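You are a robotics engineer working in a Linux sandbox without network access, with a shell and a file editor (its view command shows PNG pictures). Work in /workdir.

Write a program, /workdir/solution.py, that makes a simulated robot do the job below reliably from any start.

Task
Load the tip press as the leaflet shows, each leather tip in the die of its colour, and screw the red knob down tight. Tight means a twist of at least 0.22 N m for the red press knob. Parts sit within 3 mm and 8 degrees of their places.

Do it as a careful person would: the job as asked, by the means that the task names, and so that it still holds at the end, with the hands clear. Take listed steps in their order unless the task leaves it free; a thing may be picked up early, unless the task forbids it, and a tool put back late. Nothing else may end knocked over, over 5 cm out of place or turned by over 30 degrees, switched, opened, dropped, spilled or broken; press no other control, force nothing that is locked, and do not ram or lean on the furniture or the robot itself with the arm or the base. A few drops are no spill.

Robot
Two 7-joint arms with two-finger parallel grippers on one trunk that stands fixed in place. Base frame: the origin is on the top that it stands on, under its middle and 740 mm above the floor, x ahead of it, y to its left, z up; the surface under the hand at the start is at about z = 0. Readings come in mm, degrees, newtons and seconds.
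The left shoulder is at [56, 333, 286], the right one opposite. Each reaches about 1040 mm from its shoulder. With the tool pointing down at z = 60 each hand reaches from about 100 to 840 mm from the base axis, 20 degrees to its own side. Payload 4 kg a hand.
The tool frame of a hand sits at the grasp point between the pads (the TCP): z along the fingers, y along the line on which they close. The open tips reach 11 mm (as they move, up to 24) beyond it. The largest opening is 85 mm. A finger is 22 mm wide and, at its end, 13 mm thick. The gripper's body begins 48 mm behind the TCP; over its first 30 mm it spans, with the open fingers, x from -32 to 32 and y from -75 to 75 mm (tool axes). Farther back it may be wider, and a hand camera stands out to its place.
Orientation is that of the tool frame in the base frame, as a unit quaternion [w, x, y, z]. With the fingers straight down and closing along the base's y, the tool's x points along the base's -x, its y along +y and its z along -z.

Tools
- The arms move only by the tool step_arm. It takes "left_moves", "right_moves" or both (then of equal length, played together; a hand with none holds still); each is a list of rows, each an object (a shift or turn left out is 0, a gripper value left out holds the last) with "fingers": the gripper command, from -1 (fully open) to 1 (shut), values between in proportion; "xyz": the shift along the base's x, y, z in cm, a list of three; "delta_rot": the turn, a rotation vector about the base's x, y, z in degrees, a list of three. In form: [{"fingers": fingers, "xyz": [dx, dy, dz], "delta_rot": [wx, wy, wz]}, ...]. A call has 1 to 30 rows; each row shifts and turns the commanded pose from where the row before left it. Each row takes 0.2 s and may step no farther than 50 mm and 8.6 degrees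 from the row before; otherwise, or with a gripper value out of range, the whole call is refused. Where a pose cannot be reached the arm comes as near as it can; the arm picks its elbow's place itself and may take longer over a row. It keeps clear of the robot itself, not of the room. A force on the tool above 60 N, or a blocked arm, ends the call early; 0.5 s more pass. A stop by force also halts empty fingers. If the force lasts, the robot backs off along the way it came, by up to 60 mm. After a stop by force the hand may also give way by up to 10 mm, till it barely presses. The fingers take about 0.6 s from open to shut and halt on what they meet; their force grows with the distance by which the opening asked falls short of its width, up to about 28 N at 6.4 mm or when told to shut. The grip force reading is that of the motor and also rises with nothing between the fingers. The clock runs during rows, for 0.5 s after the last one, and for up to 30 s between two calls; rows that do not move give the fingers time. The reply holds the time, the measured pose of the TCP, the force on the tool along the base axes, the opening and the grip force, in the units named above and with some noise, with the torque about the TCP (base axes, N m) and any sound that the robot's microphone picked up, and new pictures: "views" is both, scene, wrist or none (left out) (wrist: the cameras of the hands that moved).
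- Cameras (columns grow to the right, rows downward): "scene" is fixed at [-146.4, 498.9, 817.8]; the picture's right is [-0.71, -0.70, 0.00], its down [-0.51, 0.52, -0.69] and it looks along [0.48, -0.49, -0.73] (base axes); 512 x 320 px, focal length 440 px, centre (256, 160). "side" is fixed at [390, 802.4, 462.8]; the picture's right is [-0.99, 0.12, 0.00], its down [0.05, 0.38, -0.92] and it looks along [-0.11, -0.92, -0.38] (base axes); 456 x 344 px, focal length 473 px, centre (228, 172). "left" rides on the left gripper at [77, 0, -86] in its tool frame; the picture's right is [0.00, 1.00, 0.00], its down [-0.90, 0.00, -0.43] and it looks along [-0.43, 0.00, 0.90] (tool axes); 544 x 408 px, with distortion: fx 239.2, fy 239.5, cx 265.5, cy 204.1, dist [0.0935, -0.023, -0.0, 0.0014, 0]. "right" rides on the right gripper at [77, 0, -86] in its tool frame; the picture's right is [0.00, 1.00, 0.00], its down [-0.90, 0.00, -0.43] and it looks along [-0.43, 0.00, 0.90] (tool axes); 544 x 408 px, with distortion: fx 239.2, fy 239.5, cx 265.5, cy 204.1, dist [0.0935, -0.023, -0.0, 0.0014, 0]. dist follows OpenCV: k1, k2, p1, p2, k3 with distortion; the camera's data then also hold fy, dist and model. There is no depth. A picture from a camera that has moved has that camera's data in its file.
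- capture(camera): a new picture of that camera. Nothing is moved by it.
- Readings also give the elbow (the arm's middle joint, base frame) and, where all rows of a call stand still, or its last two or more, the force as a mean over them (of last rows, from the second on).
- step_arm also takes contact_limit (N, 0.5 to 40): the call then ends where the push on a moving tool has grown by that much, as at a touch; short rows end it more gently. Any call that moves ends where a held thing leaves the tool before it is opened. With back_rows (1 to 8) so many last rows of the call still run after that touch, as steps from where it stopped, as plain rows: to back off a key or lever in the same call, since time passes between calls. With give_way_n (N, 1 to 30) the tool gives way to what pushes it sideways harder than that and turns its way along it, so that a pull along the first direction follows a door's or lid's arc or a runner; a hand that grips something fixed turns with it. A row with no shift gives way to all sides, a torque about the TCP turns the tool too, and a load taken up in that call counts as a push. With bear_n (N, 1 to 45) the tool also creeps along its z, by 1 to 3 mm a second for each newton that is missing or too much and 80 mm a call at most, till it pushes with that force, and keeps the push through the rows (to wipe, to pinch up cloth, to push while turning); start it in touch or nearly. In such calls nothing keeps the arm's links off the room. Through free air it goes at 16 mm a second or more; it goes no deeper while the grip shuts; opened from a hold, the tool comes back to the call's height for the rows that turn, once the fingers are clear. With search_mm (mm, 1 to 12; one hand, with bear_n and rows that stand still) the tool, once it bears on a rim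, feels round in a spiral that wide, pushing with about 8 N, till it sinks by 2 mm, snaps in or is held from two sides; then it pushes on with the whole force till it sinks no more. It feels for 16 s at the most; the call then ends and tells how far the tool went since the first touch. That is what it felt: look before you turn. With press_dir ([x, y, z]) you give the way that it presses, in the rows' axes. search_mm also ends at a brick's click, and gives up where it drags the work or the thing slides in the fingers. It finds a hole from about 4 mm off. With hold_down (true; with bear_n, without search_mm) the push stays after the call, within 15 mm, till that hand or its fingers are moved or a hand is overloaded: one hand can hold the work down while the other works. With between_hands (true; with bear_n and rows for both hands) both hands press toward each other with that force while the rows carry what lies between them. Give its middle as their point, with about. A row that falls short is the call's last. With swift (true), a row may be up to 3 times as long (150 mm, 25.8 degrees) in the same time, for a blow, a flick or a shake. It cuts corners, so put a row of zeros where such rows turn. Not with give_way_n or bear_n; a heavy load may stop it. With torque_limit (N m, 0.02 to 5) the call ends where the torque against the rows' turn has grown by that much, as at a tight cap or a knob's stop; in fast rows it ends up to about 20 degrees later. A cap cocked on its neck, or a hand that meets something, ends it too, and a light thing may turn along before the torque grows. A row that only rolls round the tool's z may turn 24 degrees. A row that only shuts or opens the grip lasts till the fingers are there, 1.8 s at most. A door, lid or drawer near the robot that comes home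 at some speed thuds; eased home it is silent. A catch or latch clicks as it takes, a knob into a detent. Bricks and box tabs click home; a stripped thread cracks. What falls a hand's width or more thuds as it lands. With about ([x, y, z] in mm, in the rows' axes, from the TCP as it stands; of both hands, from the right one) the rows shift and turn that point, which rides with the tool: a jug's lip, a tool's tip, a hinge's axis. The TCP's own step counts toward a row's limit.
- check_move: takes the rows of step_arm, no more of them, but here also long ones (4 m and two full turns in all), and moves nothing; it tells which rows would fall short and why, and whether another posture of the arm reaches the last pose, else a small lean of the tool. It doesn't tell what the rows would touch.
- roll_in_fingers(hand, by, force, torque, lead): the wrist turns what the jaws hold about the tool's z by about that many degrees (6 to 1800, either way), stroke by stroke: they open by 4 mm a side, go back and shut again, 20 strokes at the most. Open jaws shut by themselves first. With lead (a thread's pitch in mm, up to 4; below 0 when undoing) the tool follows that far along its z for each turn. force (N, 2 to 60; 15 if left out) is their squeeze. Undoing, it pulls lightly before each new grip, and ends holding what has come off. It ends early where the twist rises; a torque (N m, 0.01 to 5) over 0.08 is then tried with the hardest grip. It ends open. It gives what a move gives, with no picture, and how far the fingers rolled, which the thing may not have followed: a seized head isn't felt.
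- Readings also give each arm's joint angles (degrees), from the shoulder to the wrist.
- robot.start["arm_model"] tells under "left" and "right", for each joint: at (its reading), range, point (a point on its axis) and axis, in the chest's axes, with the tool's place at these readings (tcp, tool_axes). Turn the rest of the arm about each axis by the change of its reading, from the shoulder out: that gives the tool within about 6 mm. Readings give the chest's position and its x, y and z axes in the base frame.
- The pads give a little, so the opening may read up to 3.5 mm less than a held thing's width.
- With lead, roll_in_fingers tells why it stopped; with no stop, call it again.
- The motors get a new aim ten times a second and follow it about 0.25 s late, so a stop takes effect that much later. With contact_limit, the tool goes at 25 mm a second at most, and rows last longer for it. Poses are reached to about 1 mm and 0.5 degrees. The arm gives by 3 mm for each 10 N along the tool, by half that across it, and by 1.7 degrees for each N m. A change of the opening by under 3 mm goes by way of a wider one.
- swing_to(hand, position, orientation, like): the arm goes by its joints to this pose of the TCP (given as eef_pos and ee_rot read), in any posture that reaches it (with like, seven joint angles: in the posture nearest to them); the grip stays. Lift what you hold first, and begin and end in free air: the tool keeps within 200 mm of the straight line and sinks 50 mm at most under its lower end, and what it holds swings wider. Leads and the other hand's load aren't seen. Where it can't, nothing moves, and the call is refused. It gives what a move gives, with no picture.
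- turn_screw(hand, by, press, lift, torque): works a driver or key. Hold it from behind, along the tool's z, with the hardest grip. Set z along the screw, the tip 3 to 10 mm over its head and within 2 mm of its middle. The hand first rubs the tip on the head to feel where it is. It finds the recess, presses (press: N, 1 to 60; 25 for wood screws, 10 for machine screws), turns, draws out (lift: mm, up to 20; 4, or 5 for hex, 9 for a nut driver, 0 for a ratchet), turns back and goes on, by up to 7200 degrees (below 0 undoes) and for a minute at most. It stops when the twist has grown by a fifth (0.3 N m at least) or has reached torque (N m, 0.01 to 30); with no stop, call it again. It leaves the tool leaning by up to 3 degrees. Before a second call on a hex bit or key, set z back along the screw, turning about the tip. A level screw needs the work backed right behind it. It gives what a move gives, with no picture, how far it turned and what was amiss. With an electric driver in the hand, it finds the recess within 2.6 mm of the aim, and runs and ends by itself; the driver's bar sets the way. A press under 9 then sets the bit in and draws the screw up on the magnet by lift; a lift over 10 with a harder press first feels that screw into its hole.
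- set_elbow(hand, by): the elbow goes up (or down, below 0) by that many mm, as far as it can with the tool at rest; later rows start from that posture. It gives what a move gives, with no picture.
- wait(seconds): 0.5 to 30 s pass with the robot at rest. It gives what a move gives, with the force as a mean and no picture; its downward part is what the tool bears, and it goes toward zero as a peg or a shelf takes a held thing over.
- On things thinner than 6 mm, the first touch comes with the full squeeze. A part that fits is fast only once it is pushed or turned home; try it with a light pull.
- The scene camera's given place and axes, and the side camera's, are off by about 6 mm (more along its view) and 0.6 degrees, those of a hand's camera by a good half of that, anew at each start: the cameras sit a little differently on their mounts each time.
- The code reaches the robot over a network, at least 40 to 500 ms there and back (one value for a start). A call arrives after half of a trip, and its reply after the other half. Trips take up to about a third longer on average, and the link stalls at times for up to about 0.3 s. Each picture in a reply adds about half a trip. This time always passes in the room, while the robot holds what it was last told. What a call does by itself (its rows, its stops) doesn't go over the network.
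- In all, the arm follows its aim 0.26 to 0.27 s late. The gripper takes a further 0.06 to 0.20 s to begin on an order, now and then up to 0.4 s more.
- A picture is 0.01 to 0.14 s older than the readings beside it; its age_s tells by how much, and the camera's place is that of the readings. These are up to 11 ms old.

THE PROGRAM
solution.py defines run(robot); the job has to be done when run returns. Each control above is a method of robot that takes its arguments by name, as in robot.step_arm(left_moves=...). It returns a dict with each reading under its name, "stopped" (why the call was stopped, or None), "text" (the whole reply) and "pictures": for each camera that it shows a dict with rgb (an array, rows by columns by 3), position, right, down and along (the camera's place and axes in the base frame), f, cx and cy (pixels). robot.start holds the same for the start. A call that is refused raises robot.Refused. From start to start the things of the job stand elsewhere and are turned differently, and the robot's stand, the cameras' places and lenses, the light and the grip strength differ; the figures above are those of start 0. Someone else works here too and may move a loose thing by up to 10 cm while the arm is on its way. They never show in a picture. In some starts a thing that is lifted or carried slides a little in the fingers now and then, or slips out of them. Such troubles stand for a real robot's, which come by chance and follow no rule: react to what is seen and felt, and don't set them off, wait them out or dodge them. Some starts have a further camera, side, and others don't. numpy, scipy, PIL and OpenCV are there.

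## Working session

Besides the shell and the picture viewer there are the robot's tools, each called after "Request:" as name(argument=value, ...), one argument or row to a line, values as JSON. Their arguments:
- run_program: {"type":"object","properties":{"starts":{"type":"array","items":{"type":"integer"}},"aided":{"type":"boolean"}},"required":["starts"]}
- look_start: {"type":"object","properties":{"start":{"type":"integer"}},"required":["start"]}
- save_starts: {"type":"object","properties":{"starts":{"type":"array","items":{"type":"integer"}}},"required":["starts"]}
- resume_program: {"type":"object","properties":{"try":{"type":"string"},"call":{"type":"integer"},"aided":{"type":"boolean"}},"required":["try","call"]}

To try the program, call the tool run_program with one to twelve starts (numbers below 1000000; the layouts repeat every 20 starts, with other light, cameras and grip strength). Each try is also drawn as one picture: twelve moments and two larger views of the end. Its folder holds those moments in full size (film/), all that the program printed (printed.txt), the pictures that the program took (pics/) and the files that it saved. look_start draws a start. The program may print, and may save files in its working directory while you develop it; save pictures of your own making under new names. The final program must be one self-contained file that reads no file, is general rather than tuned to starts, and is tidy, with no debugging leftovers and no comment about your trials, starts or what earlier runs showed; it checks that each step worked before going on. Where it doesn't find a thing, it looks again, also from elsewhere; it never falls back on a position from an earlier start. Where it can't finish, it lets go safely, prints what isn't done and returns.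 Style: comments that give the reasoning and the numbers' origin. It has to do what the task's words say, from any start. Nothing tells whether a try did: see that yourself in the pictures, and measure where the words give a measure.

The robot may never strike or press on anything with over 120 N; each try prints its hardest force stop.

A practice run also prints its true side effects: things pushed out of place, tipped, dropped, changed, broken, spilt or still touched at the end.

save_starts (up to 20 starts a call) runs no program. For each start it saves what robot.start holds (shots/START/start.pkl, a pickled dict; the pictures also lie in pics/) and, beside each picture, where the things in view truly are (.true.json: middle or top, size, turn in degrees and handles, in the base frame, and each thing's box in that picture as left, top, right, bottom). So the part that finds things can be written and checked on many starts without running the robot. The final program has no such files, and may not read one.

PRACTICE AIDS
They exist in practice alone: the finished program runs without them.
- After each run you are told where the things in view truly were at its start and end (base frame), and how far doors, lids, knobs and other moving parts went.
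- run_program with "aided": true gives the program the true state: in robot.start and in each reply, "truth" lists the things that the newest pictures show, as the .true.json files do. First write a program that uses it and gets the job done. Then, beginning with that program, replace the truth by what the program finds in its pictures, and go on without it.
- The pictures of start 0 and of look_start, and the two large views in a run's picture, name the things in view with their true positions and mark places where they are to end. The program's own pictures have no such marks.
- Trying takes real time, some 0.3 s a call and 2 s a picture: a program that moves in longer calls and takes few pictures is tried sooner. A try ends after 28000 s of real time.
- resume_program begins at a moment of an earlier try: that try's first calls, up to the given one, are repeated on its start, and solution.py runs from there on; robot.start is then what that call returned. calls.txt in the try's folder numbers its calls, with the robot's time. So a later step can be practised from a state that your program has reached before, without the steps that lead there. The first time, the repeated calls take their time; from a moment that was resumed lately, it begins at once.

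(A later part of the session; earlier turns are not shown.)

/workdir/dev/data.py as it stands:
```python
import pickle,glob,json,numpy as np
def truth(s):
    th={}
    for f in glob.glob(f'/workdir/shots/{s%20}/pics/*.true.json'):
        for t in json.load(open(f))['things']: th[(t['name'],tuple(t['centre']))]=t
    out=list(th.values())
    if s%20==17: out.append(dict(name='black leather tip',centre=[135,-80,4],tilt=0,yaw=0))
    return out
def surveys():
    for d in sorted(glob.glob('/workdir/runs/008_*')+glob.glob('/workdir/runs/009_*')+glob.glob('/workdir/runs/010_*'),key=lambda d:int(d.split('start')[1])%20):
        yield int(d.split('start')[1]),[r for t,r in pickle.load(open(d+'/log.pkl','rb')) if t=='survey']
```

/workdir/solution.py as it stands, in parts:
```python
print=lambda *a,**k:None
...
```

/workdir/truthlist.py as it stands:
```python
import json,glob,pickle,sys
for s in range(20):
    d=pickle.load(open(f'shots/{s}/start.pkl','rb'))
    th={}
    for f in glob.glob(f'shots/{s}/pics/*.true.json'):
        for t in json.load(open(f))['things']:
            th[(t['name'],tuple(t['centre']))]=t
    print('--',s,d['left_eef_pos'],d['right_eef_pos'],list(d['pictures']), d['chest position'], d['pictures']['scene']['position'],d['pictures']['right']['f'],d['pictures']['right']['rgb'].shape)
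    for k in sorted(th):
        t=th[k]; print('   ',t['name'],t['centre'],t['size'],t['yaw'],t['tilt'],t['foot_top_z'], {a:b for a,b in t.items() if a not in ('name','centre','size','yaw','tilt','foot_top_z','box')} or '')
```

```bash
cd /workdir; cat dev/fit0.py; cat dev/fit1.py; cat dev/arm0.py; python3 truthlist.py | head -230
```

```text
import numpy as np, cv2, pickle, sys
from scipy.spatial.transform import Rotation as Rot
from scipy.ndimage import map_coordinates
from scipy.optimize import least_squares
def rv(v): return Rot.from_rotvec(np.radians(v)).as_matrix()
class View:
    def __init__(s,p):
        s.p=p; s.rgb=p['rgb']; s.C0=np.c_[p['right'],p['down'],p['along']]; s.C0=Rot.from_matrix(s.C0).as_matrix(); s.o0=np.array(p['position'])
        s.lab=cv2.cvtColor(p['rgb'].astype(np.float32)/255,cv2.COLOR_RGB2Lab)
    def pose(s,m): return s.C0@rv(m[3:]), s.o0+s.C0@m[:3]
    def proj(s,P,m):
        C,o=s.pose(m); q=(P-o)@C; x=q[:,0]/q[:,2]; y=q[:,1]/q[:,2]; k1,k2,p1,p2,k3=s.p['dist']; r2=x*x+y*y; g=1+r2*(k1+r2*(k2+r2*k3))
        return np.c_[s.p['f']*(x*g+2*p1*x*y+p2*(r2+2*x*x))+s.p['cx'], s.p['fy']*(y*g+p1*(r2+2*y*y)+2*p2*x*y)+s.p['cy']]
def hidden(P,o,tubes,boxes):
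    D=o-P; out=np.zeros(len(P),bool); e=0.25
    for cx,cy,ri,ro,z0,z1 in tubes:
        a=(z0+e-P[:,2])/D[:,2]; b=(z1-e-P[:,2])/D[:,2]; t0=np.maximum(np.minimum(a,b),0); t1=np.minimum(np.maximum(a,b),1)
        q=P[:,:2]-[cx,cy]; d=D[:,:2]; tm=np.clip(-(q*d).sum(1)/(d*d).sum(1),t0,t1)
        r=lambda t: np.linalg.norm(q+d*t[:,None],axis=1)
        out|=(t1>t0)&(r(tm)<ro-e)&(np.maximum(r(t0),r(t1))>ri+e)
    for lo,hi in boxes:
        a=(np.array(lo)+e-P)/D; b=(np.array(hi)-e-P)/D
        out|=np.maximum(np.minimum(a,b).max(1),0)<np.minimum(np.maximum(a,b).min(1),1)
    return out
def circ(cx,cy,r,z,n=40):
    a=np.linspace(0,2*np.pi,n,endpoint=False)
    return np.c_[cx+r*np.cos(a),cy+r*np.sin(a),np.full(n,z)], np.c_[-np.sin(a),np.cos(a),0*a]
def line(a,b,n=12):
    a=np.array(a,float);b=np.array(b,float);t=np.linspace(.1,.9,n)[:,None]
    return a+(b-a)*t, np.tile((b-a)/np.linalg.norm(b-a),(n,1))
def sil(cx,cy,r,z0,z1,o,n=6):
    d=o[:2]-[cx,cy]; a=np.arctan2(d[1],d[0]); b=np.arccos(min(1,r/np.linalg.norm(d)))
    return [line([cx+r*np.cos(a+k*b),cy+r*np.sin(a+k*b),z0],[cx+r*np.cos(a+k*b),cy+r*np.sin(a+k*b),z1],n) for k in(1,-1)]
def fit(views,model,S,free,widths=(6,4,3,2,1.5,1.5),out=None,crop=60,sc=4):
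    S=dict(S)
    def geo(S,v):
        m=np.array([S['m%d'%i] for i in range(6)]); R=rv([S['rx'],S['ry'],0])@rv([0,0,S['rz']]); c=np.array([S['x'],S['y'],S['z']])
        o=(v.pose(m)[1]-c)@R; E,tubes,boxes=model(S,o)
        P=np.vstack([e[0] for e in E]); T=np.vstack([e[1] for e in E])
        return m,R,c,o,P,T,tubes,boxes
    for w in widths:
        M=[]
        for v in views:
            m,R,c,o,P,T,tubes,boxes=geo(S,v)
            uv=v.proj(P@R.T+c,m); t=v.proj((P+.1*T)@R.T+c,m)-uv; t/=np.linalg.norm(t,axis=1)[:,None]; n=np.c_[-t[:,1],t[:,0]]
            ok=~hidden(P,o,tubes,boxes)&(uv[:,1]>8)&((uv[:,1]<240)|(abs(uv[:,0]-266)<80))&(uv[:,1]<370)
            s=np.arange(-w-1,w+1.01,.25); Q=uv[:,None]+n[:,None]*s[None,:,None]
            pr=sum(np.stack([map_coordinates(v.lab[...,k],[Q[...,1]+j*t[:,1:],Q[...,0]+j*t[:,:1]],order=1,mode='nearest') for k in range(3)],-1) for j in(-1,0,1))/3
            g=np.linalg.norm((pr[:,6:]-pr[:,:-6])*[1,2,2],axis=2); ss=s[3:-3]
            i=np.argmax(g*np.exp(-.5*(ss/w)**2),1); gi=g[np.arange(len(g)),i]
            near=np.abs(ss[None]-ss[i][:,None])<=1.0; ww=np.maximum(g-.7*gi[:,None],0)*near; off=(ww*ss).sum(1)/(ww.sum(1)+1e-9)
            ok&=gi>4
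            M.append((ok,uv+n*off[:,None],n,np.minimum(gi/12,1)))
        def res(x):
            S2=dict(S); S2.update(zip(free,x)); r=[]
            for v,(ok,q,n,wt) in zip(views,M):
                m,R,c,o,P,T,_,_=geo(S2,v); r.append((((v.proj(P@R.T+c,m)-q)*n).sum(1)*wt)[ok])
            return np.concatenate(r)
        x0=np.array([S[k] for k in free],float)
        so=least_squares(lambda d:res(x0+d),0*x0,loss='cauchy',f_scale=max(w/4,.4),max_nfev=8,diff_step=None); S.update(zip(free,x0+so.x))
    r=so.fun; print('n',len(r),'med',np.median(abs(r)).round(3),{k:round(float(S[k]),2) for k in free})
    if out:
        ims=[]
        for v,(ok,q,n,wt) in zip(views,M):
            m,R,c,o,P,T,tubes,boxes=geo(S,v); uv=v.proj(P@R.T+c,m)[ok]; c0=np.round((uv.max(0)+uv.min(0))/2).astype(int)-crop
            im=cv2.resize(cv2.getRectSubPix(v.rgb,(2*crop,2*crop),tuple((c0+crop-.5).tolist())),None,fx=sc,fy=sc,interpolation=cv2.INTER_CUBIC)
            for u in uv: cv2.circle(im,tuple(np.round((u-c0+.5)*sc-.5).astype(int).tolist()),1,(0,255,0),-1)
            ims.append(im)
        while len(ims)%3: ims.append(0*ims[0])
        cv2.imwrite(out,np.vstack([np.hstack(ims[i:i+3]) for i in range(0,len(ims),3)])[...,::-1])
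    return S
def base(S,o):
    E=[];tubes=[];a,b,t=S['a'],S['b'],S['t']; ox,oy=S['ox'],S['oy']
    cs=[(ox+a,oy+b),(ox-a,oy+b),(ox-a,oy-b),(ox+a,oy-b)]
    for i in range(4): E.append(line([*cs[i],t],[*cs[(i+1)%4],t],20))
    for k,an in enumerate((90,210,330)):
        cx,cy=S['R']*np.cos(np.radians(an))+S.get('dx%d'%k,0),S['R']*np.sin(np.radians(an))+S.get('dy%d'%k,0)
        E+=[circ(cx,cy,S['ro'],S['h']),circ(cx,cy,S['ro'],t),circ(cx,cy,S['ri'],t,20),circ(cx,cy,S['rc'],S['h'],20)]+sil(cx,cy,S['ro'],t,S['h'],o,4)
        tubes.append((cx,cy,S['ri'],S['ro'],t,S['h']))
    E+=[circ(0,0,S['rs'],S['H'],16)]+sil(0,0,S['rs'],t,S['H'],o,14); tubes.append((0,0,-9,S['rs'],t,S['H']))
    return E,tubes,[((ox-a,oy-b,0),(ox+a,oy+b,t))]
M0={'m%d'%i:0. for i in range(6)}
if __name__=='__main__':
    L=pickle.load(open('runs/003_start0/log.pkl','rb'))
    V=[View(r['pictures']['right']) for t,r in L if t=='base'][:9]
    S=dict(M0,x=312,y=-32,z=9,rx=0,ry=0,rz=-93,a=70,b=52,t=12,ox=0,oy=-4,R=28,ro=12.5,ri=7.8,rc=8.5,h=24,rs=4,H=85)
    S=fit(V,base,S,['x','y','z','rz','oy','R']+list(M0),widths=(8,6,4,3))
    S=fit(V,base,S,['x','y','rz','rx','ry','a','b','t','ox','oy','R','ro','ri','rc','h','rs','H']+list(M0),widths=(4,3,2,2,1.5,1.5,1.2),out='pics/a.png',crop=55,sc=4)
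    pickle.dump(S,open('dev/S0.pkl','wb'))
from fit0 import *
L=pickle.load(open('runs/003_start0/log.pkl','rb'))
V=[View(r['pictures']['right']) for t,r in L if t=='base'][:9]
S=dict(M0,x=308.5,y=-32.4,z=9,rx=0,ry=0,rz=-92.5,a=70,b=52,t=16,ox=0,oy=0,R=28.5,ro=12.5,ri=7.6,rc=7.6,h=29,rs=4,H=85,m0=-1,m3=-.1)
S=fit(V,base,S,['x','y','rz','rx','ry','t','R','ro','ri','rc','h','rs','H']+list(M0),widths=(4,3,2,2,1.5,1.5,1.2))
S2=fit(V,base,dict(S,dx0=0,dy0=0,dx1=0,dy1=0,dx2=0,dy2=0),['dx0','dy0','dx1','dy1','dx2','dy2','a','b','ox','oy'],widths=(1.5,1.2))
M={k:S[k] for k in M0}
def rev(prof):
    def f(S,o):
        E=[];T=[]
        for ri,ro,z0,z1 in prof(S):
            E+=[circ(0,0,ro,z0),circ(0,0,ro,z1)]+sil(0,0,ro,z0,z1,o)
            if ri>0:E+=[circ(0,0,ri,z1,20)]
            T.append((0,0,ri,ro,z0,z1))
        return E,T,[]
    return f
W=lambda n:[View(r['pictures']['right']) for t,r in L if t==n]
P0=dict(M,rx=0,ry=0,rz=0)
fit(W('plunger'),rev(lambda S:[(-9,S['r1'],0,S['h1']),(-9,S['r2'],S['h1'],S['H'])]),dict(P0,x=313,y=223,z=0,r1=7,r2=9.5,h1=18,H=28),['x','y','r1','r2','h1','H'],out='pics/f1.png',crop=30,sc=6)
fit(W('tip'),rev(lambda S:[(-9,S['r1'],0,S['H'])]),dict(P0,x=385,y=-78,z=9,r1=7,H=8),['x','y','r1','H'],out='pics/f2.png',crop=30,sc=6)
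fit(W('plate')[1:2],rev(lambda S:[(S['ri'],39,0,S['h1']),(S['ri'],S['r2'],S['h1'],S['H'])]),dict(P0,x=338,y=-270,z=5,rx=7,ri=4.5,r2=12,h1=5,H=20),['x','y','z','rx','ry','ri','r2','h1'],out='pics/f3.png',crop=90,sc=2)
fit(W('knob')[1:2],rev(lambda S:[(S['ri'],S['r2'],S['h1'],S['H'])]),dict(P0,x=245,y=-203,z=9,ri=4.5,r2=19,h1=9,H=21),['x','y','ri','r2','h1'],out='pics/f4.png',crop=45,sc=4)
a=[cv2.imread(f'pics/f{i}.png') for i in (1,2,3,4)]
cv2.imwrite('pics/a.png',np.vstack([a[0],a[1],np.hstack([a[2][:,:360],a[3][:,:720]])]))
class Hand:
    def __init__(s,robot,h,log):
        s.r=robot;s.h=h;s.K=Kinematics(robot.start['arm_model'][h],np.array(robot.start['chest position']));s.last=robot.start;s.log=log
    p=property(lambda s:np.array(s.last[s.h+'_eef_pos']))
    R=property(lambda s:Rq(s.last[s.h+'_ee_rot']))
    q=property(lambda s:np.array(s.last[s.h+'_joint angles']))
    def show(s,tag,p=None,R=None):
        l=s.last;h=s.h
        print(tag,h[0],l['t'],s.p,'err',None if p is None else np.round(s.p-p,1),None if R is None else np.round(turn_vector(s.R@R.T),1),l['stopped'] or '','F',l[h+'_ft_force'],'w',l[h+'_gripper_width'],l[h+'_grip_force'],l.get('sound',''))
    def swing(s,p,R,tag='swing'):
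        q,m=s.K.solve(np.array([p],float),np.array([R]))
        s.last=s.r.swing_to(hand=s.h,position=[float(v) for v in p],orientation=qR(R),like=[float(v) for v in np.degrees(q[0])])
        s.show(tag,p,R); print('    like',np.degrees(q[0]).round(),s.q)
    def go(s,p,R=None,tag='go',step=30,hold=0,**k):
        p=np.array(p,float);d=p-s.p;w=np.zeros(3) if R is None else turn_vector(R@s.R.T)
        n=max(1,int(np.ceil(max(np.linalg.norm(d)/step,np.linalg.norm(w)/8))))
        rows=[{'xyz':list(d/n/10),'delta_rot':list(w/n)}]*n+[{'xyz':[0,0,0]}]*hold
        s.last=s.r.step_arm(**{s.h+'_moves':rows},**k); s.show(tag,p,R)
    def grip(s,w,n=1):
        s.last=s.r.step_arm(**{s.h+'_moves':[{'fingers':1-w/42.5}]*n}); s.show('grip%g'%w)
    def cap(s,tag):
        s.log.append((tag,{**s.last,**s.r.capture(camera=s.h)}))
    def text(s): print('   TEXT',[l for l in s.last['text'].split('\n') if not l.startswith(('left_','right_','chest','truth'))])
    def best(s,p,yaws):
        q,m=s.K.solve(np.tile(np.array(p,float),(len(yaws),1)),np.array([ori(y) for y in yaws]))
        return [ori(y) for y,k in zip(yaws,m) if k>=min(15,m.max())][0]
-- 0 [439.5, 320.0, 322.4] [371.9, -57.1, 322.2] ['scene', 'right', 'left', 'side'] [0.0, -0.2, 285.7] [-146.4  498.9  817.8] 239.2 (408, 544, 3)
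    black leather tip [222.0, -3.0, 13.0] [14.0, 14.0, 8.0] 27.0 0 [9.0, 17.0] 
    blue leather tip [385.0, -78.0, 13.0] [14.0, 14.0, 8.0] 60.0 0 [9.0, 17.0] 
    brass plunger [149.0, 96.0, 14.0] [19.0, 19.0, 28.0] 22.0 0 [0.0, 28.0] 
    brass plunger [313.0, 223.0, 14.0] [19.0, 19.0, 28.0] 146.0 0 [0.0, 28.0] 
    brass plunger [406.0, 209.0, 14.0] [19.0, 19.0, 28.0] 76.0 0 [0.0, 28.0] 
    brown leather tip [256.0, 237.0, 4.0] [14.0, 14.0, 8.0] 10.0 0 [0.0, 8.0] 
    pressure plate [338.0, -271.0, 15.0] [78.0, 78.0, 20.0] 108.0 7 [-1.0, 31.0] 
    red press knob [245.0, -203.0, 20.0] [39.0, 39.0, 21.0] -36.0 0 [9.0, 30.0] 
    tip press base [308.0, -32.0, 52.0] [140.0, 104.0, 85.0] -93.0 0 [9.0, 94.0] 
    tip press board [313.0, -33.0, 5.0] [400.0, 190.0, 9.0] -93.0 0 [0.0, 9.0] 
    tip press leaflet [582.0, 73.0, 133.0] [420.0, 193.0, 265.0] -90.0 0 [0.0, 265.0] 
-- 1 [440.5, 132.3, 262.7] [453.2, -300.6, 306.6] ['scene', 'right', 'left', 'side'] [0.1, 0.1, 285.9] [ -34.5 -191.4  951.6] 239.2 (408, 544, 3)
    black leather tip [431.0, -71.0, 4.0] [14.0, 14.0, 8.0] -135.0 0 [0.0, 8.0] 
    blue leather tip [135.0, 166.0, 4.0] [14.0, 14.0, 8.0] -154.0 0 [0.0, 8.0] 
    brass plunger [397.0, -2.0, 23.0] [19.0, 19.0, 28.0] 118.0 0 [9.0, 37.0] 
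    brass plunger [410.0, 209.0, 14.0] [19.0, 19.0, 28.0] -124.0 0 [0.0, 28.0] 
    brass plunger [432.0, -147.0, 14.0] [19.0, 19.0, 28.0] 178.0 0 [0.0, 28.0] 
    brown leather tip [315.0, 59.0, 13.0] [14.0, 14.0, 8.0] 14.0 0 [9.0, 17.0] 
    pressure plate [421.0, -306.0, 10.0] [78.0, 78.0, 20.0] 42.0 0 [0.0, 20.0] 
    red press knob [237.0, -256.0, 20.0] [39.0, 39.0, 21.0] -143.0 0 [9.0, 30.0] 
    tip press base [260.0, -54.0, 52.0] [140.0, 104.0, 85.0] 57.0 0 [9.0, 94.0] 
    tip press board [318.0, -60.0, 5.0] [400.0, 190.0, 9.0] -90.0 0 [0.0, 9.0] 
    tip press leaflet [568.0, 43.0, 133.0] [420.0, 193.0, 265.0] -88.0 0 [0.0, 265.0] 
-- 2 [501.3, 209.9, 257.0] [434.9, -149.6, 311.4] ['scene', 'right', 'left', 'side'] [0.0, 0.1, 286.0] [-73.5 456.5 700. ] 239.2 (408, 544, 3)
    black leather tip [312.0, 202.0, 4.0] [14.0, 14.0, 8.0] -101.0 0 [0.0, 8.0] 
    blue leather tip [296.0, -258.0, 13.0] [14.0, 14.0, 8.0] -164.0 0 [9.0, 17.0] 
    brass plunger [320.0, 163.0, 14.0] [19.0, 19.0, 28.0] -137.0 0 [0.0, 28.0] 
    brass plunger [384.0, 159.0, 14.0] [19.0, 19.0, 28.0] -138.0 0 [0.0, 28.0] 
    brass plunger [473.0, -159.0, 9.0] [19.0, 19.0, 28.0] 14.0 82 [-4.0, 22.0] 
    brown leather tip [256.0, 174.0, 4.0] [14.0, 14.0, 8.0] -111.0 0 [0.0, 8.0] 
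    pressure plate [221.0, -280.0, 17.0] [78.0, 78.0, 20.0] 98.0 10 [-1.0, 34.0] 
    red press knob [136.0, 2.0, 11.0] [39.0, 39.0, 21.0] -166.0 0 [0.0, 21.0] 
    tip press base [278.0, -63.0, 52.0] [140.0, 104.0, 85.0] 97.0 0 [9.0, 94.0] 
    tip press board [313.0, -70.0, 5.0] [400.0, 190.0, 9.0] -93.0 0 [0.0, 9.0] 
    tip press leaflet [596.0, -123.0, 133.0] [420.0, 193.0, 265.0] -97.0 0 [0.0, 265.0] 
-- 3 [478.2, 258.4, 353.1] [449.9, -94.3, 270.3] ['scene', 'right', 'left', 'side'] [0.1, 0.0, 285.8] [-172.2  375.7  892.7] 239.2 (408, 544, 3)
    black leather tip [300.0, 99.0, 13.0] [14.0, 14.0, 8.0] 47.0 0 [9.0, 17.0] 
    blue leather tip [300.0, 224.0, 4.0] [14.0, 14.0, 8.0] 133.0 0 [0.0, 8.0] 
    brass plunger [127.0, 70.0, 14.0] [19.0, 19.0, 28.0] 174.0 0 [0.0, 28.0] 
    brass plunger [351.0, -69.0, 23.0] [19.0, 19.0, 28.0] 119.0 0 [9.0, 37.0] 
    brass plunger [397.0, 194.0, 14.0] [19.0, 19.0, 28.0] 175.0 0 [0.0, 28.0] 
    brown leather tip [204.0, -245.0, 4.0] [14.0, 14.0, 8.0] 125.0 0 [0.0, 8.0] 
    pressure plate [103.0, -61.0, 10.0] [78.0, 78.0, 20.0] -3.0 0 [0.0, 20.0] 
    red press knob [180.0, 123.0, 20.0] [39.0, 39.0, 21.0] 55.0 0 [9.0, 30.0] 
    tip press base [263.0, -10.0, 52.0] [140.0, 104.0, 85.0] -90.0 0 [9.0, 94.0] 
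    tip press board [268.0, -10.0, 5.0] [400.0, 190.0, 9.0] -90.0 0 [0.0, 9.0] 
    tip press leaflet [520.0, -58.0, 133.0] [420.0, 193.0, 265.0] -82.0 0 [0.0, 265.0] 
-- 4 [435.0, 149.2, 259.7] [529.5, -302.6, 259.7] ['scene', 'right', 'left', 'side'] [-0.1, 0.0, 285.8] [-325.   321.9  679.8] 239.2 (408, 544, 3)
    black leather tip [184.0, -21.0, 4.0] [14.0, 14.0, 8.0] -169.0 0 [0.0, 8.0] 
    blue leather tip [255.0, 148.0, 4.0] [14.0, 14.0, 8.0] -129.0 0 [0.0, 8.0] 
    brass plunger [188.0, 84.0, 14.0] [19.0, 19.0, 28.0] 139.0 0 [0.0, 28.0] 
    brass plunger [390.0, -37.0, 23.0] [19.0, 19.0, 28.0] -12.0 0 [9.0, 37.0] 
    brass plunger [433.0, 154.0, 14.0] [19.0, 19.0, 28.0] -98.0 0 [0.0, 28.0] 
    brown leather tip [132.0, 35.0, 4.0] [14.0, 14.0, 8.0] 89.0 0 [0.0, 8.0] 
    pressure plate [330.0, -232.0, 19.0] [78.0, 78.0, 20.0] 71.0 0 [9.0, 29.0] 
    red press knob [154.0, -108.0, 11.0] [39.0, 39.0, 21.0] 140.0 0 [0.0, 21.0] 
    tip press base [297.0, -86.0, 52.0] [140.0, 104.0, 85.0] 103.0 0 [9.0, 94.0] 
    tip press board [318.0, -60.0, 5.0] [400.0, 190.0, 9.0] -90.0 0 [0.0, 9.0] 
    tip press leaflet [587.0, -157.0, 133.0] [420.0, 193.0, 265.0] -77.0 0 [0.0, 265.0] 
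-- 5 [482.0, 339.9, 307.9] [453.7, -74.1, 354.5] ['scene', 'right', 'left', 'side'] [0.1, 0.1, 285.8] [388.4 639.4 830.4] 239.2 (408, 544, 3)
    black leather tip [299.0, 114.0, 13.0] [14.0, 14.0, 8.0] -22.0 0 [9.0, 17.0] 
    blue leather tip [276.0, 177.0, 4.0] [14.0, 14.0, 8.0] -100.0 0 [0.0, 8.0] 
    brass plunger [54.0, -89.0, 14.0] [19.0, 19.0, 28.0] 169.0 0 [0.0, 28.0] 
    brass plunger [209.0, -112.0, 23.0] [19.0, 19.0, 28.0] -79.0 0 [9.0, 37.0] 
    brass plunger [213.0, 2.0, 23.0] [19.0, 19.0, 28.0] -79.0 0 [9.0, 37.0] 
    pressure plate [81.0, -224.0, 10.0] [78.0, 78.0, 20.0] -104.0 0 [0.0, 20.0] 
    red press knob [75.0, 99.0, 11.0] [39.0, 39.0, 21.0] 122.0 0 [0.0, 21.0] 
    tip press base [179.0, 190.0, 47.0] [140.0, 104.0, 85.0] -87.0 4 [0.0, 95.0] 
    tip press board [230.0, -73.0, 5.0] [400.0, 190.0, 9.0] -93.0 0 [0.0, 9.0] 
    tip press leaflet [469.0, -33.0, 133.0] [420.0, 193.0, 265.0] -92.0 0 [0.0, 265.0] 
-- 6 [411.2, 575.8, 275.0] [369.0, 74.1, 346.6] ['scene', 'right', 'left', 'side'] [0.0, 0.0, 286.0] [ 522.7 -533.7  699. ] 239.2 (408, 544, 3)
    black leather tip [123.0, -26.0, 4.0] [14.0, 14.0, 8.0] 41.0 0 [0.0, 8.0] 
    blue leather tip [346.0, 89.0, 13.0] [14.0, 14.0, 8.0] 12.0 0 [9.0, 17.0] 
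    brass plunger [76.0, 155.0, 14.0] [19.0, 19.0, 28.0] 91.0 0 [0.0, 28.0] 
    brass plunger [105.0, 249.0, 9.0] [19.0, 19.0, 28.0] -158.0 82 [-4.0, 22.0] 
    brass plunger [259.0, 303.0, 14.0] [19.0, 19.0, 28.0] -149.0 0 [0.0, 28.0] 
    brown leather tip [314.0, 250.0, 7.0] [14.0, 14.0, 8.0] 3.0 90 [-1.0, 15.0] 
    pressure plate [174.0, -204.0, 10.0] [78.0, 78.0, 20.0] 86.0 0 [0.0, 20.0] 
    red press knob [234.0, 156.0, 20.0] [39.0, 39.0, 21.0] -151.0 0 [9.0, 30.0] 
    tip press base [263.0, 40.0, 52.0] [140.0, 104.0, 85.0] -90.0 0 [9.0, 94.0] 
    tip press board [268.0, 40.0, 5.0] [400.0, 190.0, 9.0] -90.0 0 [0.0, 9.0] 
    tip press leaflet [488.0, 29.0, 133.0] [420.0, 193.0, 265.0] -88.0 0 [0.0, 265.0] 
-- 7 [429.2, 458.8, 358.7] [376.2, 1.5, 284.0] ['scene', 'right', 'left', 'side'] [-0.1, -0.2, 285.9] [ -83.2  -24.2 1085. ] 239.2 (408, 544, 3)
    black leather tip [299.0, 66.0, 13.0] [14.0, 14.0, 8.0] 118.0 0 [9.0, 17.0] 
    blue leather tip [294.0, 137.0, 13.0] [14.0, 14.0, 8.0] -32.0 0 [9.0, 17.0] 
    brass plunger [7.0, 101.0, 14.0] [19.0, 19.0, 28.0] -154.0 0 [0.0, 28.0] 
    brass plunger [156.0, 194.0, 23.0] [19.0, 19.0, 28.0] 13.0 0 [9.0, 37.0] 
    brass plunger [278.0, 330.0, 14.0] [19.0, 19.0, 28.0] 26.0 0 [0.0, 28.0] 
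    brown leather tip [249.0, 370.0, 4.0] [14.0, 14.0, 8.0] -16.0 0 [0.0, 8.0] 
    pressure plate [279.0, -101.0, 19.0] [78.0, 78.0, 20.0] -43.0 0 [9.0, 29.0] 
    red press knob [129.0, -130.0, 11.0] [39.0, 39.0, 21.0] -42.0 0 [0.0, 21.0] 
    tip press base [184.0, 67.0, 52.0] [140.0, 104.0, 85.0] -125.0 0 [9.0, 94.0] 
    tip press board [218.0, 90.0, 5.0] [400.0, 190.0, 9.0] -90.0 0 [0.0, 9.0] 
    tip press leaflet [487.0, 39.0, 133.0] [420.0, 193.0, 265.0] -92.0 0 [0.0, 265.0] 
-- 8 [419.1, 189.2, 348.7] [413.4, -201.2, 335.0] ['scene', 'right', 'left', 'side'] [0.0, 0.0, 285.6] [-267.6  424.2  662.8] 239.2 (408, 544, 3)
    black leather tip [259.0, 80.0, 13.0] [14.0, 14.0, 8.0] 108.0 0 [9.0, 17.0] 
    blue leather tip [126.0, -239.0, 4.0] [14.0, 14.0, 8.0] -31.0 0 [0.0, 8.0] 
    brass plunger [200.0, 180.0, 14.0] [19.0, 19.0, 28.0] -126.0 0 [0.0, 28.0] 
    brass plunger [394.0, -7.0, 14.0] [19.0, 19.0, 28.0] 72.0 0 [0.0, 28.0] 
    brass plunger [395.0, 119.0, 14.0] [19.0, 19.0, 28.0] 102.0 0 [0.0, 28.0] 
    brown leather tip [79.0, -86.0, 4.0] [14.0, 14.0, 8.0] -19.0 0 [0.0, 8.0] 
    pressure plate [318.0, -336.0, 10.0] [78.0, 78.0, 20.0] 81.0 0 [0.0, 20.0] 
    red press knob [183.0, -312.0, 11.0] [39.0, 39.0, 21.0] 128.0 0 [0.0, 21.0] 
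    tip press base [219.0, -39.0, 52.0] [140.0, 104.0, 85.0] -43.0 0 [9.0, 94.0] 
    tip press board [268.0, -60.0, 5.0] [400.0, 190.0, 9.0] -90.0 0 [0.0, 9.0] 
    tip press leaflet [530.0, -88.0, 133.0] [420.0, 193.0, 265.0] -88.0 0 [0.0, 265.0] 
-- 9 [500.0, 213.2, 283.6] [445.9, -112.5, 258.9] ['scene', 'right', 'left', 'side'] [0.0, 0.2, 285.8] [ 351. -530.  746.] 239.2 (408, 544, 3)
    black leather tip [394.0, -125.0, 13.0] [14.0, 14.0, 8.0] 177.0 0 [9.0, 17.0] 
    blue leather tip [276.0, 67.0, 13.0] [14.0, 14.0, 8.0] 38.0 0 [9.0, 17.0] 
    brass plunger [407.0, 155.0, 23.0] [19.0, 19.0, 28.0] -19.0 0 [9.0, 37.0] 
    brass plunger [436.0, -66.0, 14.0] [19.0, 19.0, 28.0] -109.0 0 [0.0, 28.0] 
    brass plunger [443.0, 108.0, 14.0] [19.0, 19.0, 28.0] 59.0 0 [0.0, 28.0] 
    brown leather tip [334.0, 215.0, 4.0] [14.0, 14.0, 8.0] -116.0 0 [0.0, 8.0] 
    pressure plate [320.0, -191.0, 19.0] [78.0, 78.0, 20.0] -170.0 0 [9.0, 29.0] 
    red press knob [133.0, 20.0, 11.0] [39.0, 39.0, 21.0] -3.0 0 [0.0, 21.0] 
    tip press base [311.0, -41.0, 52.0] [140.0, 104.0, 85.0] -90.0 0 [9.0, 94.0] 
    tip press board [316.0, -41.0, 5.0] [400.0, 190.0, 9.0] -90.0 0 [0.0, 9.0] 
    tip press leaflet [590.0, 28.0, 133.0] [420.0, 193.0, 265.0] -94.0 0 [0.0, 265.0] 
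-- 10 [440.6, 131.8, 274.0] [480.2, -254.7, 340.4] ['scene', 'right', 'left', 'side'] [0.1, 0.1, 285.8] [ 438.6 -717.7  669.2] 239.2 (408, 544, 3)
    black leather tip [249.0, 214.0, 4.0] [14.0, 14.0, 8.0] -20.0 0 [0.0, 8.0] 
    blue leather tip [273.0, 95.0, 13.0] [14.0, 14.0, 8.0] 143.0 0 [9.0, 17.0] 
    brass plunger [163.0, -111.0, 14.0] [19.0, 19.0, 28.0] 101.0 0 [0.0, 28.0] 
    brass plunger [200.0, 82.0, 9.0] [19.0, 19.0, 28.0] -124.0 82 [-4.0, 22.0] 
    brass plunger [301.0, 177.0, 14.0] [19.0, 19.0, 28.0] -91.0 0 [0.0, 28.0] 
    brown leather tip [437.0, -87.0, 4.0] [14.0, 14.0, 8.0] -73.0 0 [0.0, 8.0] 
    pressure plate [339.0, -283.0, 16.0] [78.0, 78.0, 20.0] 83.0 8 [-1.0, 32.0] 
    red press knob [426.0, -177.0, 14.0] [39.0, 39.0, 21.0] 89.0 30 [-8.0, 36.0] 
    tip press base [264.0, -97.0, 50.0] [140.0, 104.0, 85.0] 0.0 1 [6.0, 95.0] 
    tip press board [318.0, -60.0, 5.0] [400.0, 190.0, 9.0] -90.0 0 [0.0, 9.0] 
    tip press leaflet [585.0, 32.0, 133.0] [420.0, 193.0, 265.0] -97.0 0 [0.0, 265.0] 
-- 11 [420.2, 344.9, 325.5] [376.1, -15.4, 354.6] ['scene', 'right', 'left', 'side'] [0.1, -0.0, 285.7] [ 423.6 -685.5  395.7] 239.2 (408, 544, 3)
    black leather tip [329.0, 200.0, 13.0] [14.0, 14.0, 8.0] -16.0 0 [9.0, 17.0] 
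    blue leather tip [169.0, 257.0, 4.0] [14.0, 14.0, 8.0] 119.0 0 [0.0, 8.0] 
    brass plunger [77.0, 100.0, 14.0] [19.0, 19.0, 28.0] -47.0 0 [0.0, 28.0] 
    brass plunger [159.0, -31.0, 14.0] [19.0, 19.0, 28.0] -18.0 0 [0.0, 28.0] 
    brass plunger [452.0, 35.0, 14.0] [19.0, 19.0, 28.0] -31.0 180 [0.0, 28.0] 
    brown leather tip [433.0, 161.0, 4.0] [14.0, 14.0, 8.0] 81.0 180 [0.0, 8.0] 
    pressure plate [271.0, -130.0, 19.0] [78.0, 78.0, 20.0] 75.0 0 [9.0, 29.0] 
    red press knob [153.0, 138.0, 11.0] [39.0, 39.0, 21.0] 66.0 0 [0.0, 21.0] 
    tip press base [294.0, 89.0, 52.0] [140.0, 104.0, 85.0] 18.0 0 [9.0, 94.0] 
    tip press board [318.0, 40.0, 5.0] [400.0, 190.0, 9.0] -90.0 0 [0.0, 9.0] 
    tip press leaflet [569.0, 76.0, 133.0] [420.0, 193.0, 265.0] -96.0 0 [0.0, 265.0] 
-- 12 [473.5, 266.0, 310.0] [429.9, -163.3, 340.6] ['scene', 'right', 'left', 'side'] [0.1, -0.0, 285.8] [-82.7 440.2 807.5] 239.2 (408, 544, 3)
    black leather tip [260.0, 248.0, 4.0] [14.0, 14.0, 8.0] -72.0 0 [0.0, 8.0] 
    blue leather tip [413.0, 198.0, 4.0] [14.0, 14.0, 8.0] 23.0 0 [0.0, 8.0] 
    brass plunger [385.0, 111.0, 23.0] [19.0, 19.0, 28.0] -51.0 0 [9.0, 37.0] 
    brass plunger [397.0, 17.0, 23.0] [19.0, 19.0, 28.0] 167.0 0 [9.0, 37.0] 
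    brass plunger [415.0, -36.0, 23.0] [19.0, 19.0, 28.0] 2.0 0 [9.0, 37.0] 
    brown leather tip [155.0, -173.0, 4.0] [14.0, 14.0, 8.0] 148.0 0 [0.0, 8.0] 
    pressure plate [394.0, -211.0, 19.0] [78.0, 78.0, 20.0] 180.0 0 [9.0, 29.0] 
    red press knob [305.0, 101.0, 20.0] [39.0, 39.0, 21.0] -92.0 0 [9.0, 30.0] 
    tip press base [223.0, -27.0, 49.0] [140.0, 104.0, 85.0] -149.0 5 [-1.0, 99.0] 
    tip press board [329.0, -19.0, 5.0] [400.0, 190.0, 9.0] -90.0 0 [0.0, 9.0] 
    tip press leaflet [573.0, 70.0, 133.0] [420.0, 193.0, 265.0] -95.0 0 [0.0, 265.0] 
-- 13 [487.9, 239.2, 251.8] [438.8, -137.9, 260.0] ['scene', 'right', 'left', 'side'] [-0.1, -0.1, 285.8] [302.9 793.7 476.7] 239.2 (408, 544, 3)
    black leather tip [213.0, 75.0, 4.0] [14.0, 14.0, 8.0] 155.0 0 [0.0, 8.0] 
    blue leather tip [336.0, 235.0, 4.0] [14.0, 14.0, 8.0] 86.0 0 [0.0, 8.0] 
    brass plunger [146.0, 51.0, 14.0] [19.0, 19.0, 28.0] 13.0 0 [0.0, 28.0] 
    brass plunger [251.0, 270.0, 14.0] [19.0, 19.0, 28.0] 131.0 0 [0.0, 28.0] 
    brass plunger [263.0, -71.0, 23.0] [19.0, 19.0, 28.0] 148.0 0 [9.0, 37.0] 
    brown leather tip [162.0, 209.0, 4.0] [14.0, 14.0, 8.0] 81.0 0 [0.0, 8.0] 
    pressure plate [140.0, -78.0, 10.0] [78.0, 78.0, 20.0] -123.0 0 [0.0, 20.0] 
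    red press knob [115.0, -186.0, 11.0] [39.0, 39.0, 21.0] 149.0 0 [0.0, 21.0] 
    tip press base [364.0, 1.0, 52.0] [140.0, 104.0, 85.0] 170.0 0 [9.0, 94.0] 
    tip press board [335.0, -15.0, 5.0] [400.0, 190.0, 9.0] -86.0 0 [0.0, 9.0] 
    tip press leaflet [599.0, 50.0, 133.0] [420.0, 193.0, 265.0] -91.0 0 [0.0, 265.0] 
-- 14 [474.9, 264.2, 346.2] [437.8, -140.9, 336.3] ['scene', 'right', 'left', 'side'] [-0.0, 0.1, 285.9] [360.3 648.7 756. ] 239.2 (408, 544, 3)
    black leather tip [86.0, -45.0, 4.0] [14.0, 14.0, 8.0] 37.0 0 [0.0, 8.0] 
    blue leather tip [142.0, 51.0, 4.0] [14.0, 14.0, 8.0] -98.0 0 [0.0, 8.0] 
    brass plunger [91.0, 113.0, 14.0] [19.0, 19.0, 28.0] -26.0 0 [0.0, 28.0] 
    brass plunger [200.0, 229.0, 14.0] [19.0, 19.0, 28.0] 7.0 0 [0.0, 28.0] 
    brass plunger [260.0, 193.0, 9.0] [19.0, 19.0, 28.0] 168.0 82 [-6.0, 24.0] 
    brown leather tip [129.0, -69.0, 4.0] [14.0, 14.0, 8.0] 58.0 0 [0.0, 8.0] 
    pressure plate [325.0, -213.0, 19.0] [78.0, 78.0, 20.0] 28.0 0 [9.0, 29.0] 
    red press knob [223.0, -201.0, 20.0] [39.0, 39.0, 21.0] 80.0 0 [9.0, 30.0] 
    tip press base [300.0, -27.0, 52.0] [140.0, 104.0, 85.0] 118.0 0 [9.0, 94.0] 
    tip press board [279.0, -31.0, 5.0] [400.0, 190.0, 9.0] -91.0 0 [0.0, 9.0] 
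    tip press leaflet [500.0, -16.0, 133.0] [420.0, 193.0, 265.0] -89.0 0 [0.0, 265.0] 
-- 15 [439.3, 134.8, 253.6] [481.7, -251.9, 296.2] ['scene', 'right', 'left', 'side'] [0.0, 0.1, 285.8] [388.6 607.1 611.3] 239.2 (408, 544, 3)
    black leather tip [423.0, 145.0, 4.0] [14.0, 14.0, 8.0] -18.0 0 [0.0, 8.0] 
    blue leather tip [428.0, 74.0, 4.0] [14.0, 14.0, 8.0] 96.0 0 [0.0, 8.0] 
    brass plunger [156.0, -1.0, 14.0] [19.0, 19.0, 28.0] 5.0 0 [0.0, 28.0] 
    brass plunger [305.0, 75.0, 23.0] [19.0, 19.0, 28.0] 164.0 0 [9.0, 37.0] 
    brass plunger [336.0, 213.0, 14.0] [19.0, 19.0, 28.0] 94.0 0 [0.0, 28.0] 
    brown leather tip [144.0, -188.0, 4.0] [14.0, 14.0, 8.0] -157.0 0 [0.0, 8.0] 
    pressure plate [141.0, -89.0, 10.0] [78.0, 78.0, 20.0] 117.0 0 [0.0, 20.0] 
    red press knob [233.0, -309.0, 11.0] [39.0, 39.0, 21.0] 75.0 0 [0.0, 21.0] 
    tip press base [337.0, -60.0, 52.0] [140.0, 104.0, 85.0] 139.0 0 [9.0, 94.0] 
    tip press board [318.0, -60.0, 5.0] [400.0, 190.0, 9.0] -90.0 0 [0.0, 9.0] 
    tip press leaflet [565.0, -75.0, 133.0] [420.0, 193.0, 265.0] -87.0 0 [0.0, 265.0] 
-- 16 [494.8, 441.4, 274.9] [375.9, -16.8, 322.7] ['scene', 'right', 'left', 'side'] [-0.0, 0.1, 285.8] [235.  817.8 711.9] 239.2 (408, 544, 3)
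    black leather tip [314.0, -37.0, 13.0] [14.0, 14.0, 8.0] 26.0 0 [9.0, 17.0] 
    blue leather tip [229.0, -81.0, 13.0] [14.0, 14.0, 8.0] 71.0 0 [9.0, 17.0] 
    brass plunger [215.0, 267.0, 14.0] [19.0, 19.0, 28.0] 148.0 0 [0.0, 28.0] 
    brass plunger [338.0, 40.0, 23.0] [19.0, 19.0, 28.0] -97.0 0 [9.0, 37.0] 
    brass plunger [369.0, 119.0, 23.0] [19.0, 19.0, 28.0] 66.0 0 [9.0, 37.0] 
    brown leather tip [320.0, 363.0, 4.0] [14.0, 14.0, 8.0] -48.0 0 [0.0, 8.0] 
    pressure plate [109.0, -119.0, 10.0] [78.0, 78.0, 20.0] -127.0 0 [0.0, 20.0] 
    red press knob [88.0, 98.0, 11.0] [39.0, 39.0, 21.0] -126.0 0 [0.0, 21.0] 
    tip press base [199.0, 49.0, 48.0] [140.0, 104.0, 85.0] 71.0 6 [-1.0, 97.0] 
    tip press board [321.0, 30.0, 5.0] [400.0, 190.0, 9.0] -93.0 0 [0.0, 9.0] 
    tip press leaflet [590.0, 37.0, 133.0] [420.0, 193.0, 265.0] -87.0 0 [0.0, 265.0] 
-- 17 [478.9, 256.8, 250.3] [421.4, -184.3, 324.2] ['scene', 'right', 'left', 'side'] [-0.0, 0.0, 285.9] [390.4 679.2 577.3] 239.2 (408, 544, 3)
    blue leather tip [404.0, 246.0, 4.0] [14.0, 14.0, 8.0] 123.0 0 [0.0, 8.0] 
    brass plunger [272.0, 112.0, 23.0] [19.0, 19.0, 28.0] -156.0 0 [9.0, 37.0] 
    brass plunger [290.0, 202.0, 14.0] [19.0, 19.0, 28.0] -156.0 0 [0.0, 28.0] 
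    brass plunger [395.0, 4.0, 23.0] [19.0, 19.0, 28.0] 10.0 0 [9.0, 37.0] 
    brown leather tip [242.0, 226.0, 4.0] [14.0, 14.0, 8.0] 160.0 0 [0.0, 8.0] 
    pressure plate [400.0, -195.0, 19.0] [78.0, 78.0, 20.0] 0.0 0 [9.0, 29.0] 
    red press knob [228.0, -247.0, 11.0] [39.0, 39.0, 21.0] 7.0 0 [0.0, 21.0] 
    tip press base [313.0, -10.0, 52.0] [140.0, 104.0, 85.0] -90.0 0 [9.0, 94.0] 
    tip press board [318.0, -10.0, 5.0] [400.0, 190.0, 9.0] -90.0 0 [0.0, 9.0] 
    tip press leaflet [578.0, -56.0, 133.0] [420.0, 193.0, 265.0] -91.0 0 [0.0, 265.0] 
-- 18 [453.2, 433.7, 360.7] [374.1, 39.4, 271.8] ['scene', 'right', 'left', 'side'] [-0.2, 0.1, 285.7] [-142.3 -308.4  929.8] 239.2 (408, 544, 3)
    black leather tip [197.0, 125.0, 4.0] [14.0, 14.0, 8.0] 82.0 0 [0.0, 8.0] 
    blue leather tip [118.0, 52.0, 4.0] [14.0, 14.0, 8.0] 133.0 0 [0.0, 8.0] 
    brass plunger [80.0, 229.0, 14.0] [19.0, 19.0, 28.0] 98.0 0 [0.0, 28.0] 
    brass plunger [118.0, 139.0, 14.0] [19.0, 19.0, 28.0] 88.0 0 [0.0, 28.0] 
    brass plunger [432.0, 193.0, 14.0] [19.0, 19.0, 28.0] 95.0 0 [0.0, 28.0] 
    brown leather tip [257.0, 338.0, 4.0] [14.0, 14.0, 8.0] 174.0 0 [0.0, 8.0] 
    pressure plate [384.0, -130.0, 16.0] [78.0, 78.0, 20.0] -61.0 9 [-2.0, 34.0] 
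    red press knob [171.0, 46.0, 11.0] [39.0, 39.0, 21.0] 56.0 0 [0.0, 21.0] 
    tip press base [352.0, 36.0, 52.0] [140.0, 104.0, 85.0] -42.0 0 [9.0, 94.0] 
    tip press board [318.0, 90.0, 5.0] [400.0, 190.0, 9.0] -90.0 0 [0.0, 9.0] 
    tip press leaflet [566.0, 65.0, 133.0] [420.0, 193.0, 265.0] -87.0 0 [0.0, 265.0] 
-- 19 [436.7, 323.5, 299.5] [376.1, -1.4, 354.2] ['scene', 'right', 'left', 'side'] [0.0, -0.1, 285.8] [-233.3  316.5  836.5] 239.2 (408, 544, 3)
    black leather tip [278.0, 87.0, 13.0] [14.0, 14.0, 8.0] -47.0 0 [9.0, 17.0] 
    blue leather tip [103.0, 12.0, 4.0] [14.0, 14.0, 8.0] 24.0 0 [0.0, 8.0] 
    brass plunger [185.0, 124.0, 23.0] [19.0, 19.0, 28.0] 10.0 0 [9.0, 37.0] 
```

```bash
cd /workdir; python3 truthlist.py | tail -10; python3 - <<'E'
import sys; sys.path.insert(0,'dev')
from data import *
import cv2
for s,R in surveys():
    if s%20 in (11,):
        ims=[list(r['pictures'].values())[0]['rgb'] for r in R]
        cv2.imwrite('pics/a.png',np.vstack([np.hstack(ims[i:i+3]+[0*ims[0]]*(3-len(ims[i:i+3]))) for i in (0,3,6)])[...,::-1])
        print(R[0].keys()); print({k:v for k,v in R[0]['pictures']['left'].items() if k!='rgb'})
import pickle
st=pickle.load(open('shots/0/start.pkl','rb'))
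print(st['arm_model'])
E
```

```text
    blue leather tip [103.0, 12.0, 4.0] [14.0, 14.0, 8.0] 24.0 0 [0.0, 8.0] 
    brass plunger [185.0, 124.0, 23.0] [19.0, 19.0, 28.0] 10.0 0 [9.0, 37.0] 
    brass plunger [186.0, 215.0, 9.0] [19.0, 19.0, 28.0] -14.0 82 [-6.0, 24.0] 
    brass plunger [225.0, 180.0, 23.0] [19.0, 19.0, 28.0] -177.0 0 [9.0, 37.0] 
    brown leather tip [88.0, 147.0, 4.0] [14.0, 14.0, 8.0] 25.0 0 [0.0, 8.0] 
    pressure plate [322.0, -198.0, 19.0] [78.0, 78.0, 20.0] 25.0 0 [9.0, 29.0] 
    red press knob [92.0, -99.0, 11.0] [39.0, 39.0, 21.0] -136.0 0 [0.0, 21.0] 
    tip press base [263.0, -10.0, 52.0] [140.0, 104.0, 85.0] -90.0 0 [9.0, 94.0] 
    tip press board [268.0, -10.0, 5.0] [400.0, 190.0, 9.0] -90.0 0 [0.0, 9.0] 
    tip press leaflet [537.0, 11.0, 133.0] [420.0, 193.0, 265.0] -79.0 0 [0.0, 265.0] 
dict_keys(['stopped', 'text', 't', 'left_eef_pos', 'left_ee_rot', 'left_ft_force', 'left_mean force', 'left_torque', 'left_gripper_width', 'left_grip_force', 'left_joint angles', 'left_elbow', 'right_eef_pos', 'right_ee_rot', 'right_ft_force', 'right_mean force', 'right_torque', 'right_gripper_width', 'right_grip_force', 'right_joint angles', 'right_elbow', "left joints allow a turn about the tool's z of", 'chest position', 'chest axes', 'truth', 'pictures'])
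{'position': array([279.8, 247.3, 315.7]), 'right': array([-0.0081,  1.    ,  0.0045]), 'down': array([0.905 , 0.0055, 0.4253]), 'along': array([ 0.4253,  0.0075, -0.905 ]), 'f': 239.2, 'cx': 265.5, 'cy': 204.1, 'fy': 239.5, 'dist': array([ 0.0935, -0.023 , -0.    ,  0.0014,  0.    ]), 'model': 'radial', 'age_s': 0.039}
{'left': {'at': [-51.44, 30.86, -84.17, 91.14, 30.77, 85.95, 145.83], 'range': [[-175.0, 175.0], [-126.0, 126.0], [-175.0, 175.0], [2.0, 145.0], [-175.0, 175.0], [-117.0, 117.0], [-175.0, 175.0]], 'point': [[60.0, 330.0, -128.3], [55.8, 333.4, 0.0], [118.1, 421.7, 180.6], [182.4, 501.4, 364.5], [351.7, 380.0, 353.3], [439.0, 320.6, 346.0], [439.1, 320.4, 178.6]], 'axis': [[0.0, 0.0, -1.0], [-0.7819, 0.6234, 0.0], [0.3197, 0.401, 0.8585], [0.453, 0.7311, -0.5102], [0.8257, -0.5599, -0.0692], [0.5612, 0.8277, 0.0002], [0.0013, -0.0006, -1.0]], 'slides': [False, False, False, False, False, False, False], 'tcp': [439.3, 320.3, 36.5], 'tool_axes': [[-1.0, -0.0004, -0.0013], [-0.0004, 1.0, -0.0006], [0.0013, -0.0006, -1.0]]}, 'right': {'at': [33.52, 15.09, -9.98, 86.36, 2.64, 78.78, 136.3], 'range': [[-175.0, 175.0], [-126.0, 126.0], [-175.0, 175.0], [2.0, 145.0], [-175.0, 175.0], [-117.0, 117.0], [-175.0, 175.0]], 'point': [[60.0, -330.0, -128.3], [63.0, -334.5, 0.0], [112.1, -309.6, 203.2], [153.4, -274.7, 406.6], [297.0, -128.8, 366.3], [372.0, -57.0, 345.7], [371.9, -56.8, 178.3]], 'axis': [[0.0, 0.0, 1.0], [-0.5522, 0.8337, 0.0], [-0.217, -0.1437, -0.9655], [-0.6834, 0.7287, 0.0451], [-0.7094, -0.6774, 0.1944], [-0.6906, 0.7232, -0.0001], [-0.0002, -0.0001, 1.0]], 'slides': [False, False, False, False, False, False, False], 'tcp': [371.9, -56.8, 36.2], 'tool_axes': [[-1.0, 0.0005, -0.0002], [0.0005, 1.0, 0.0001], [0.0002, 0.0001, -1.0]]}}
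```

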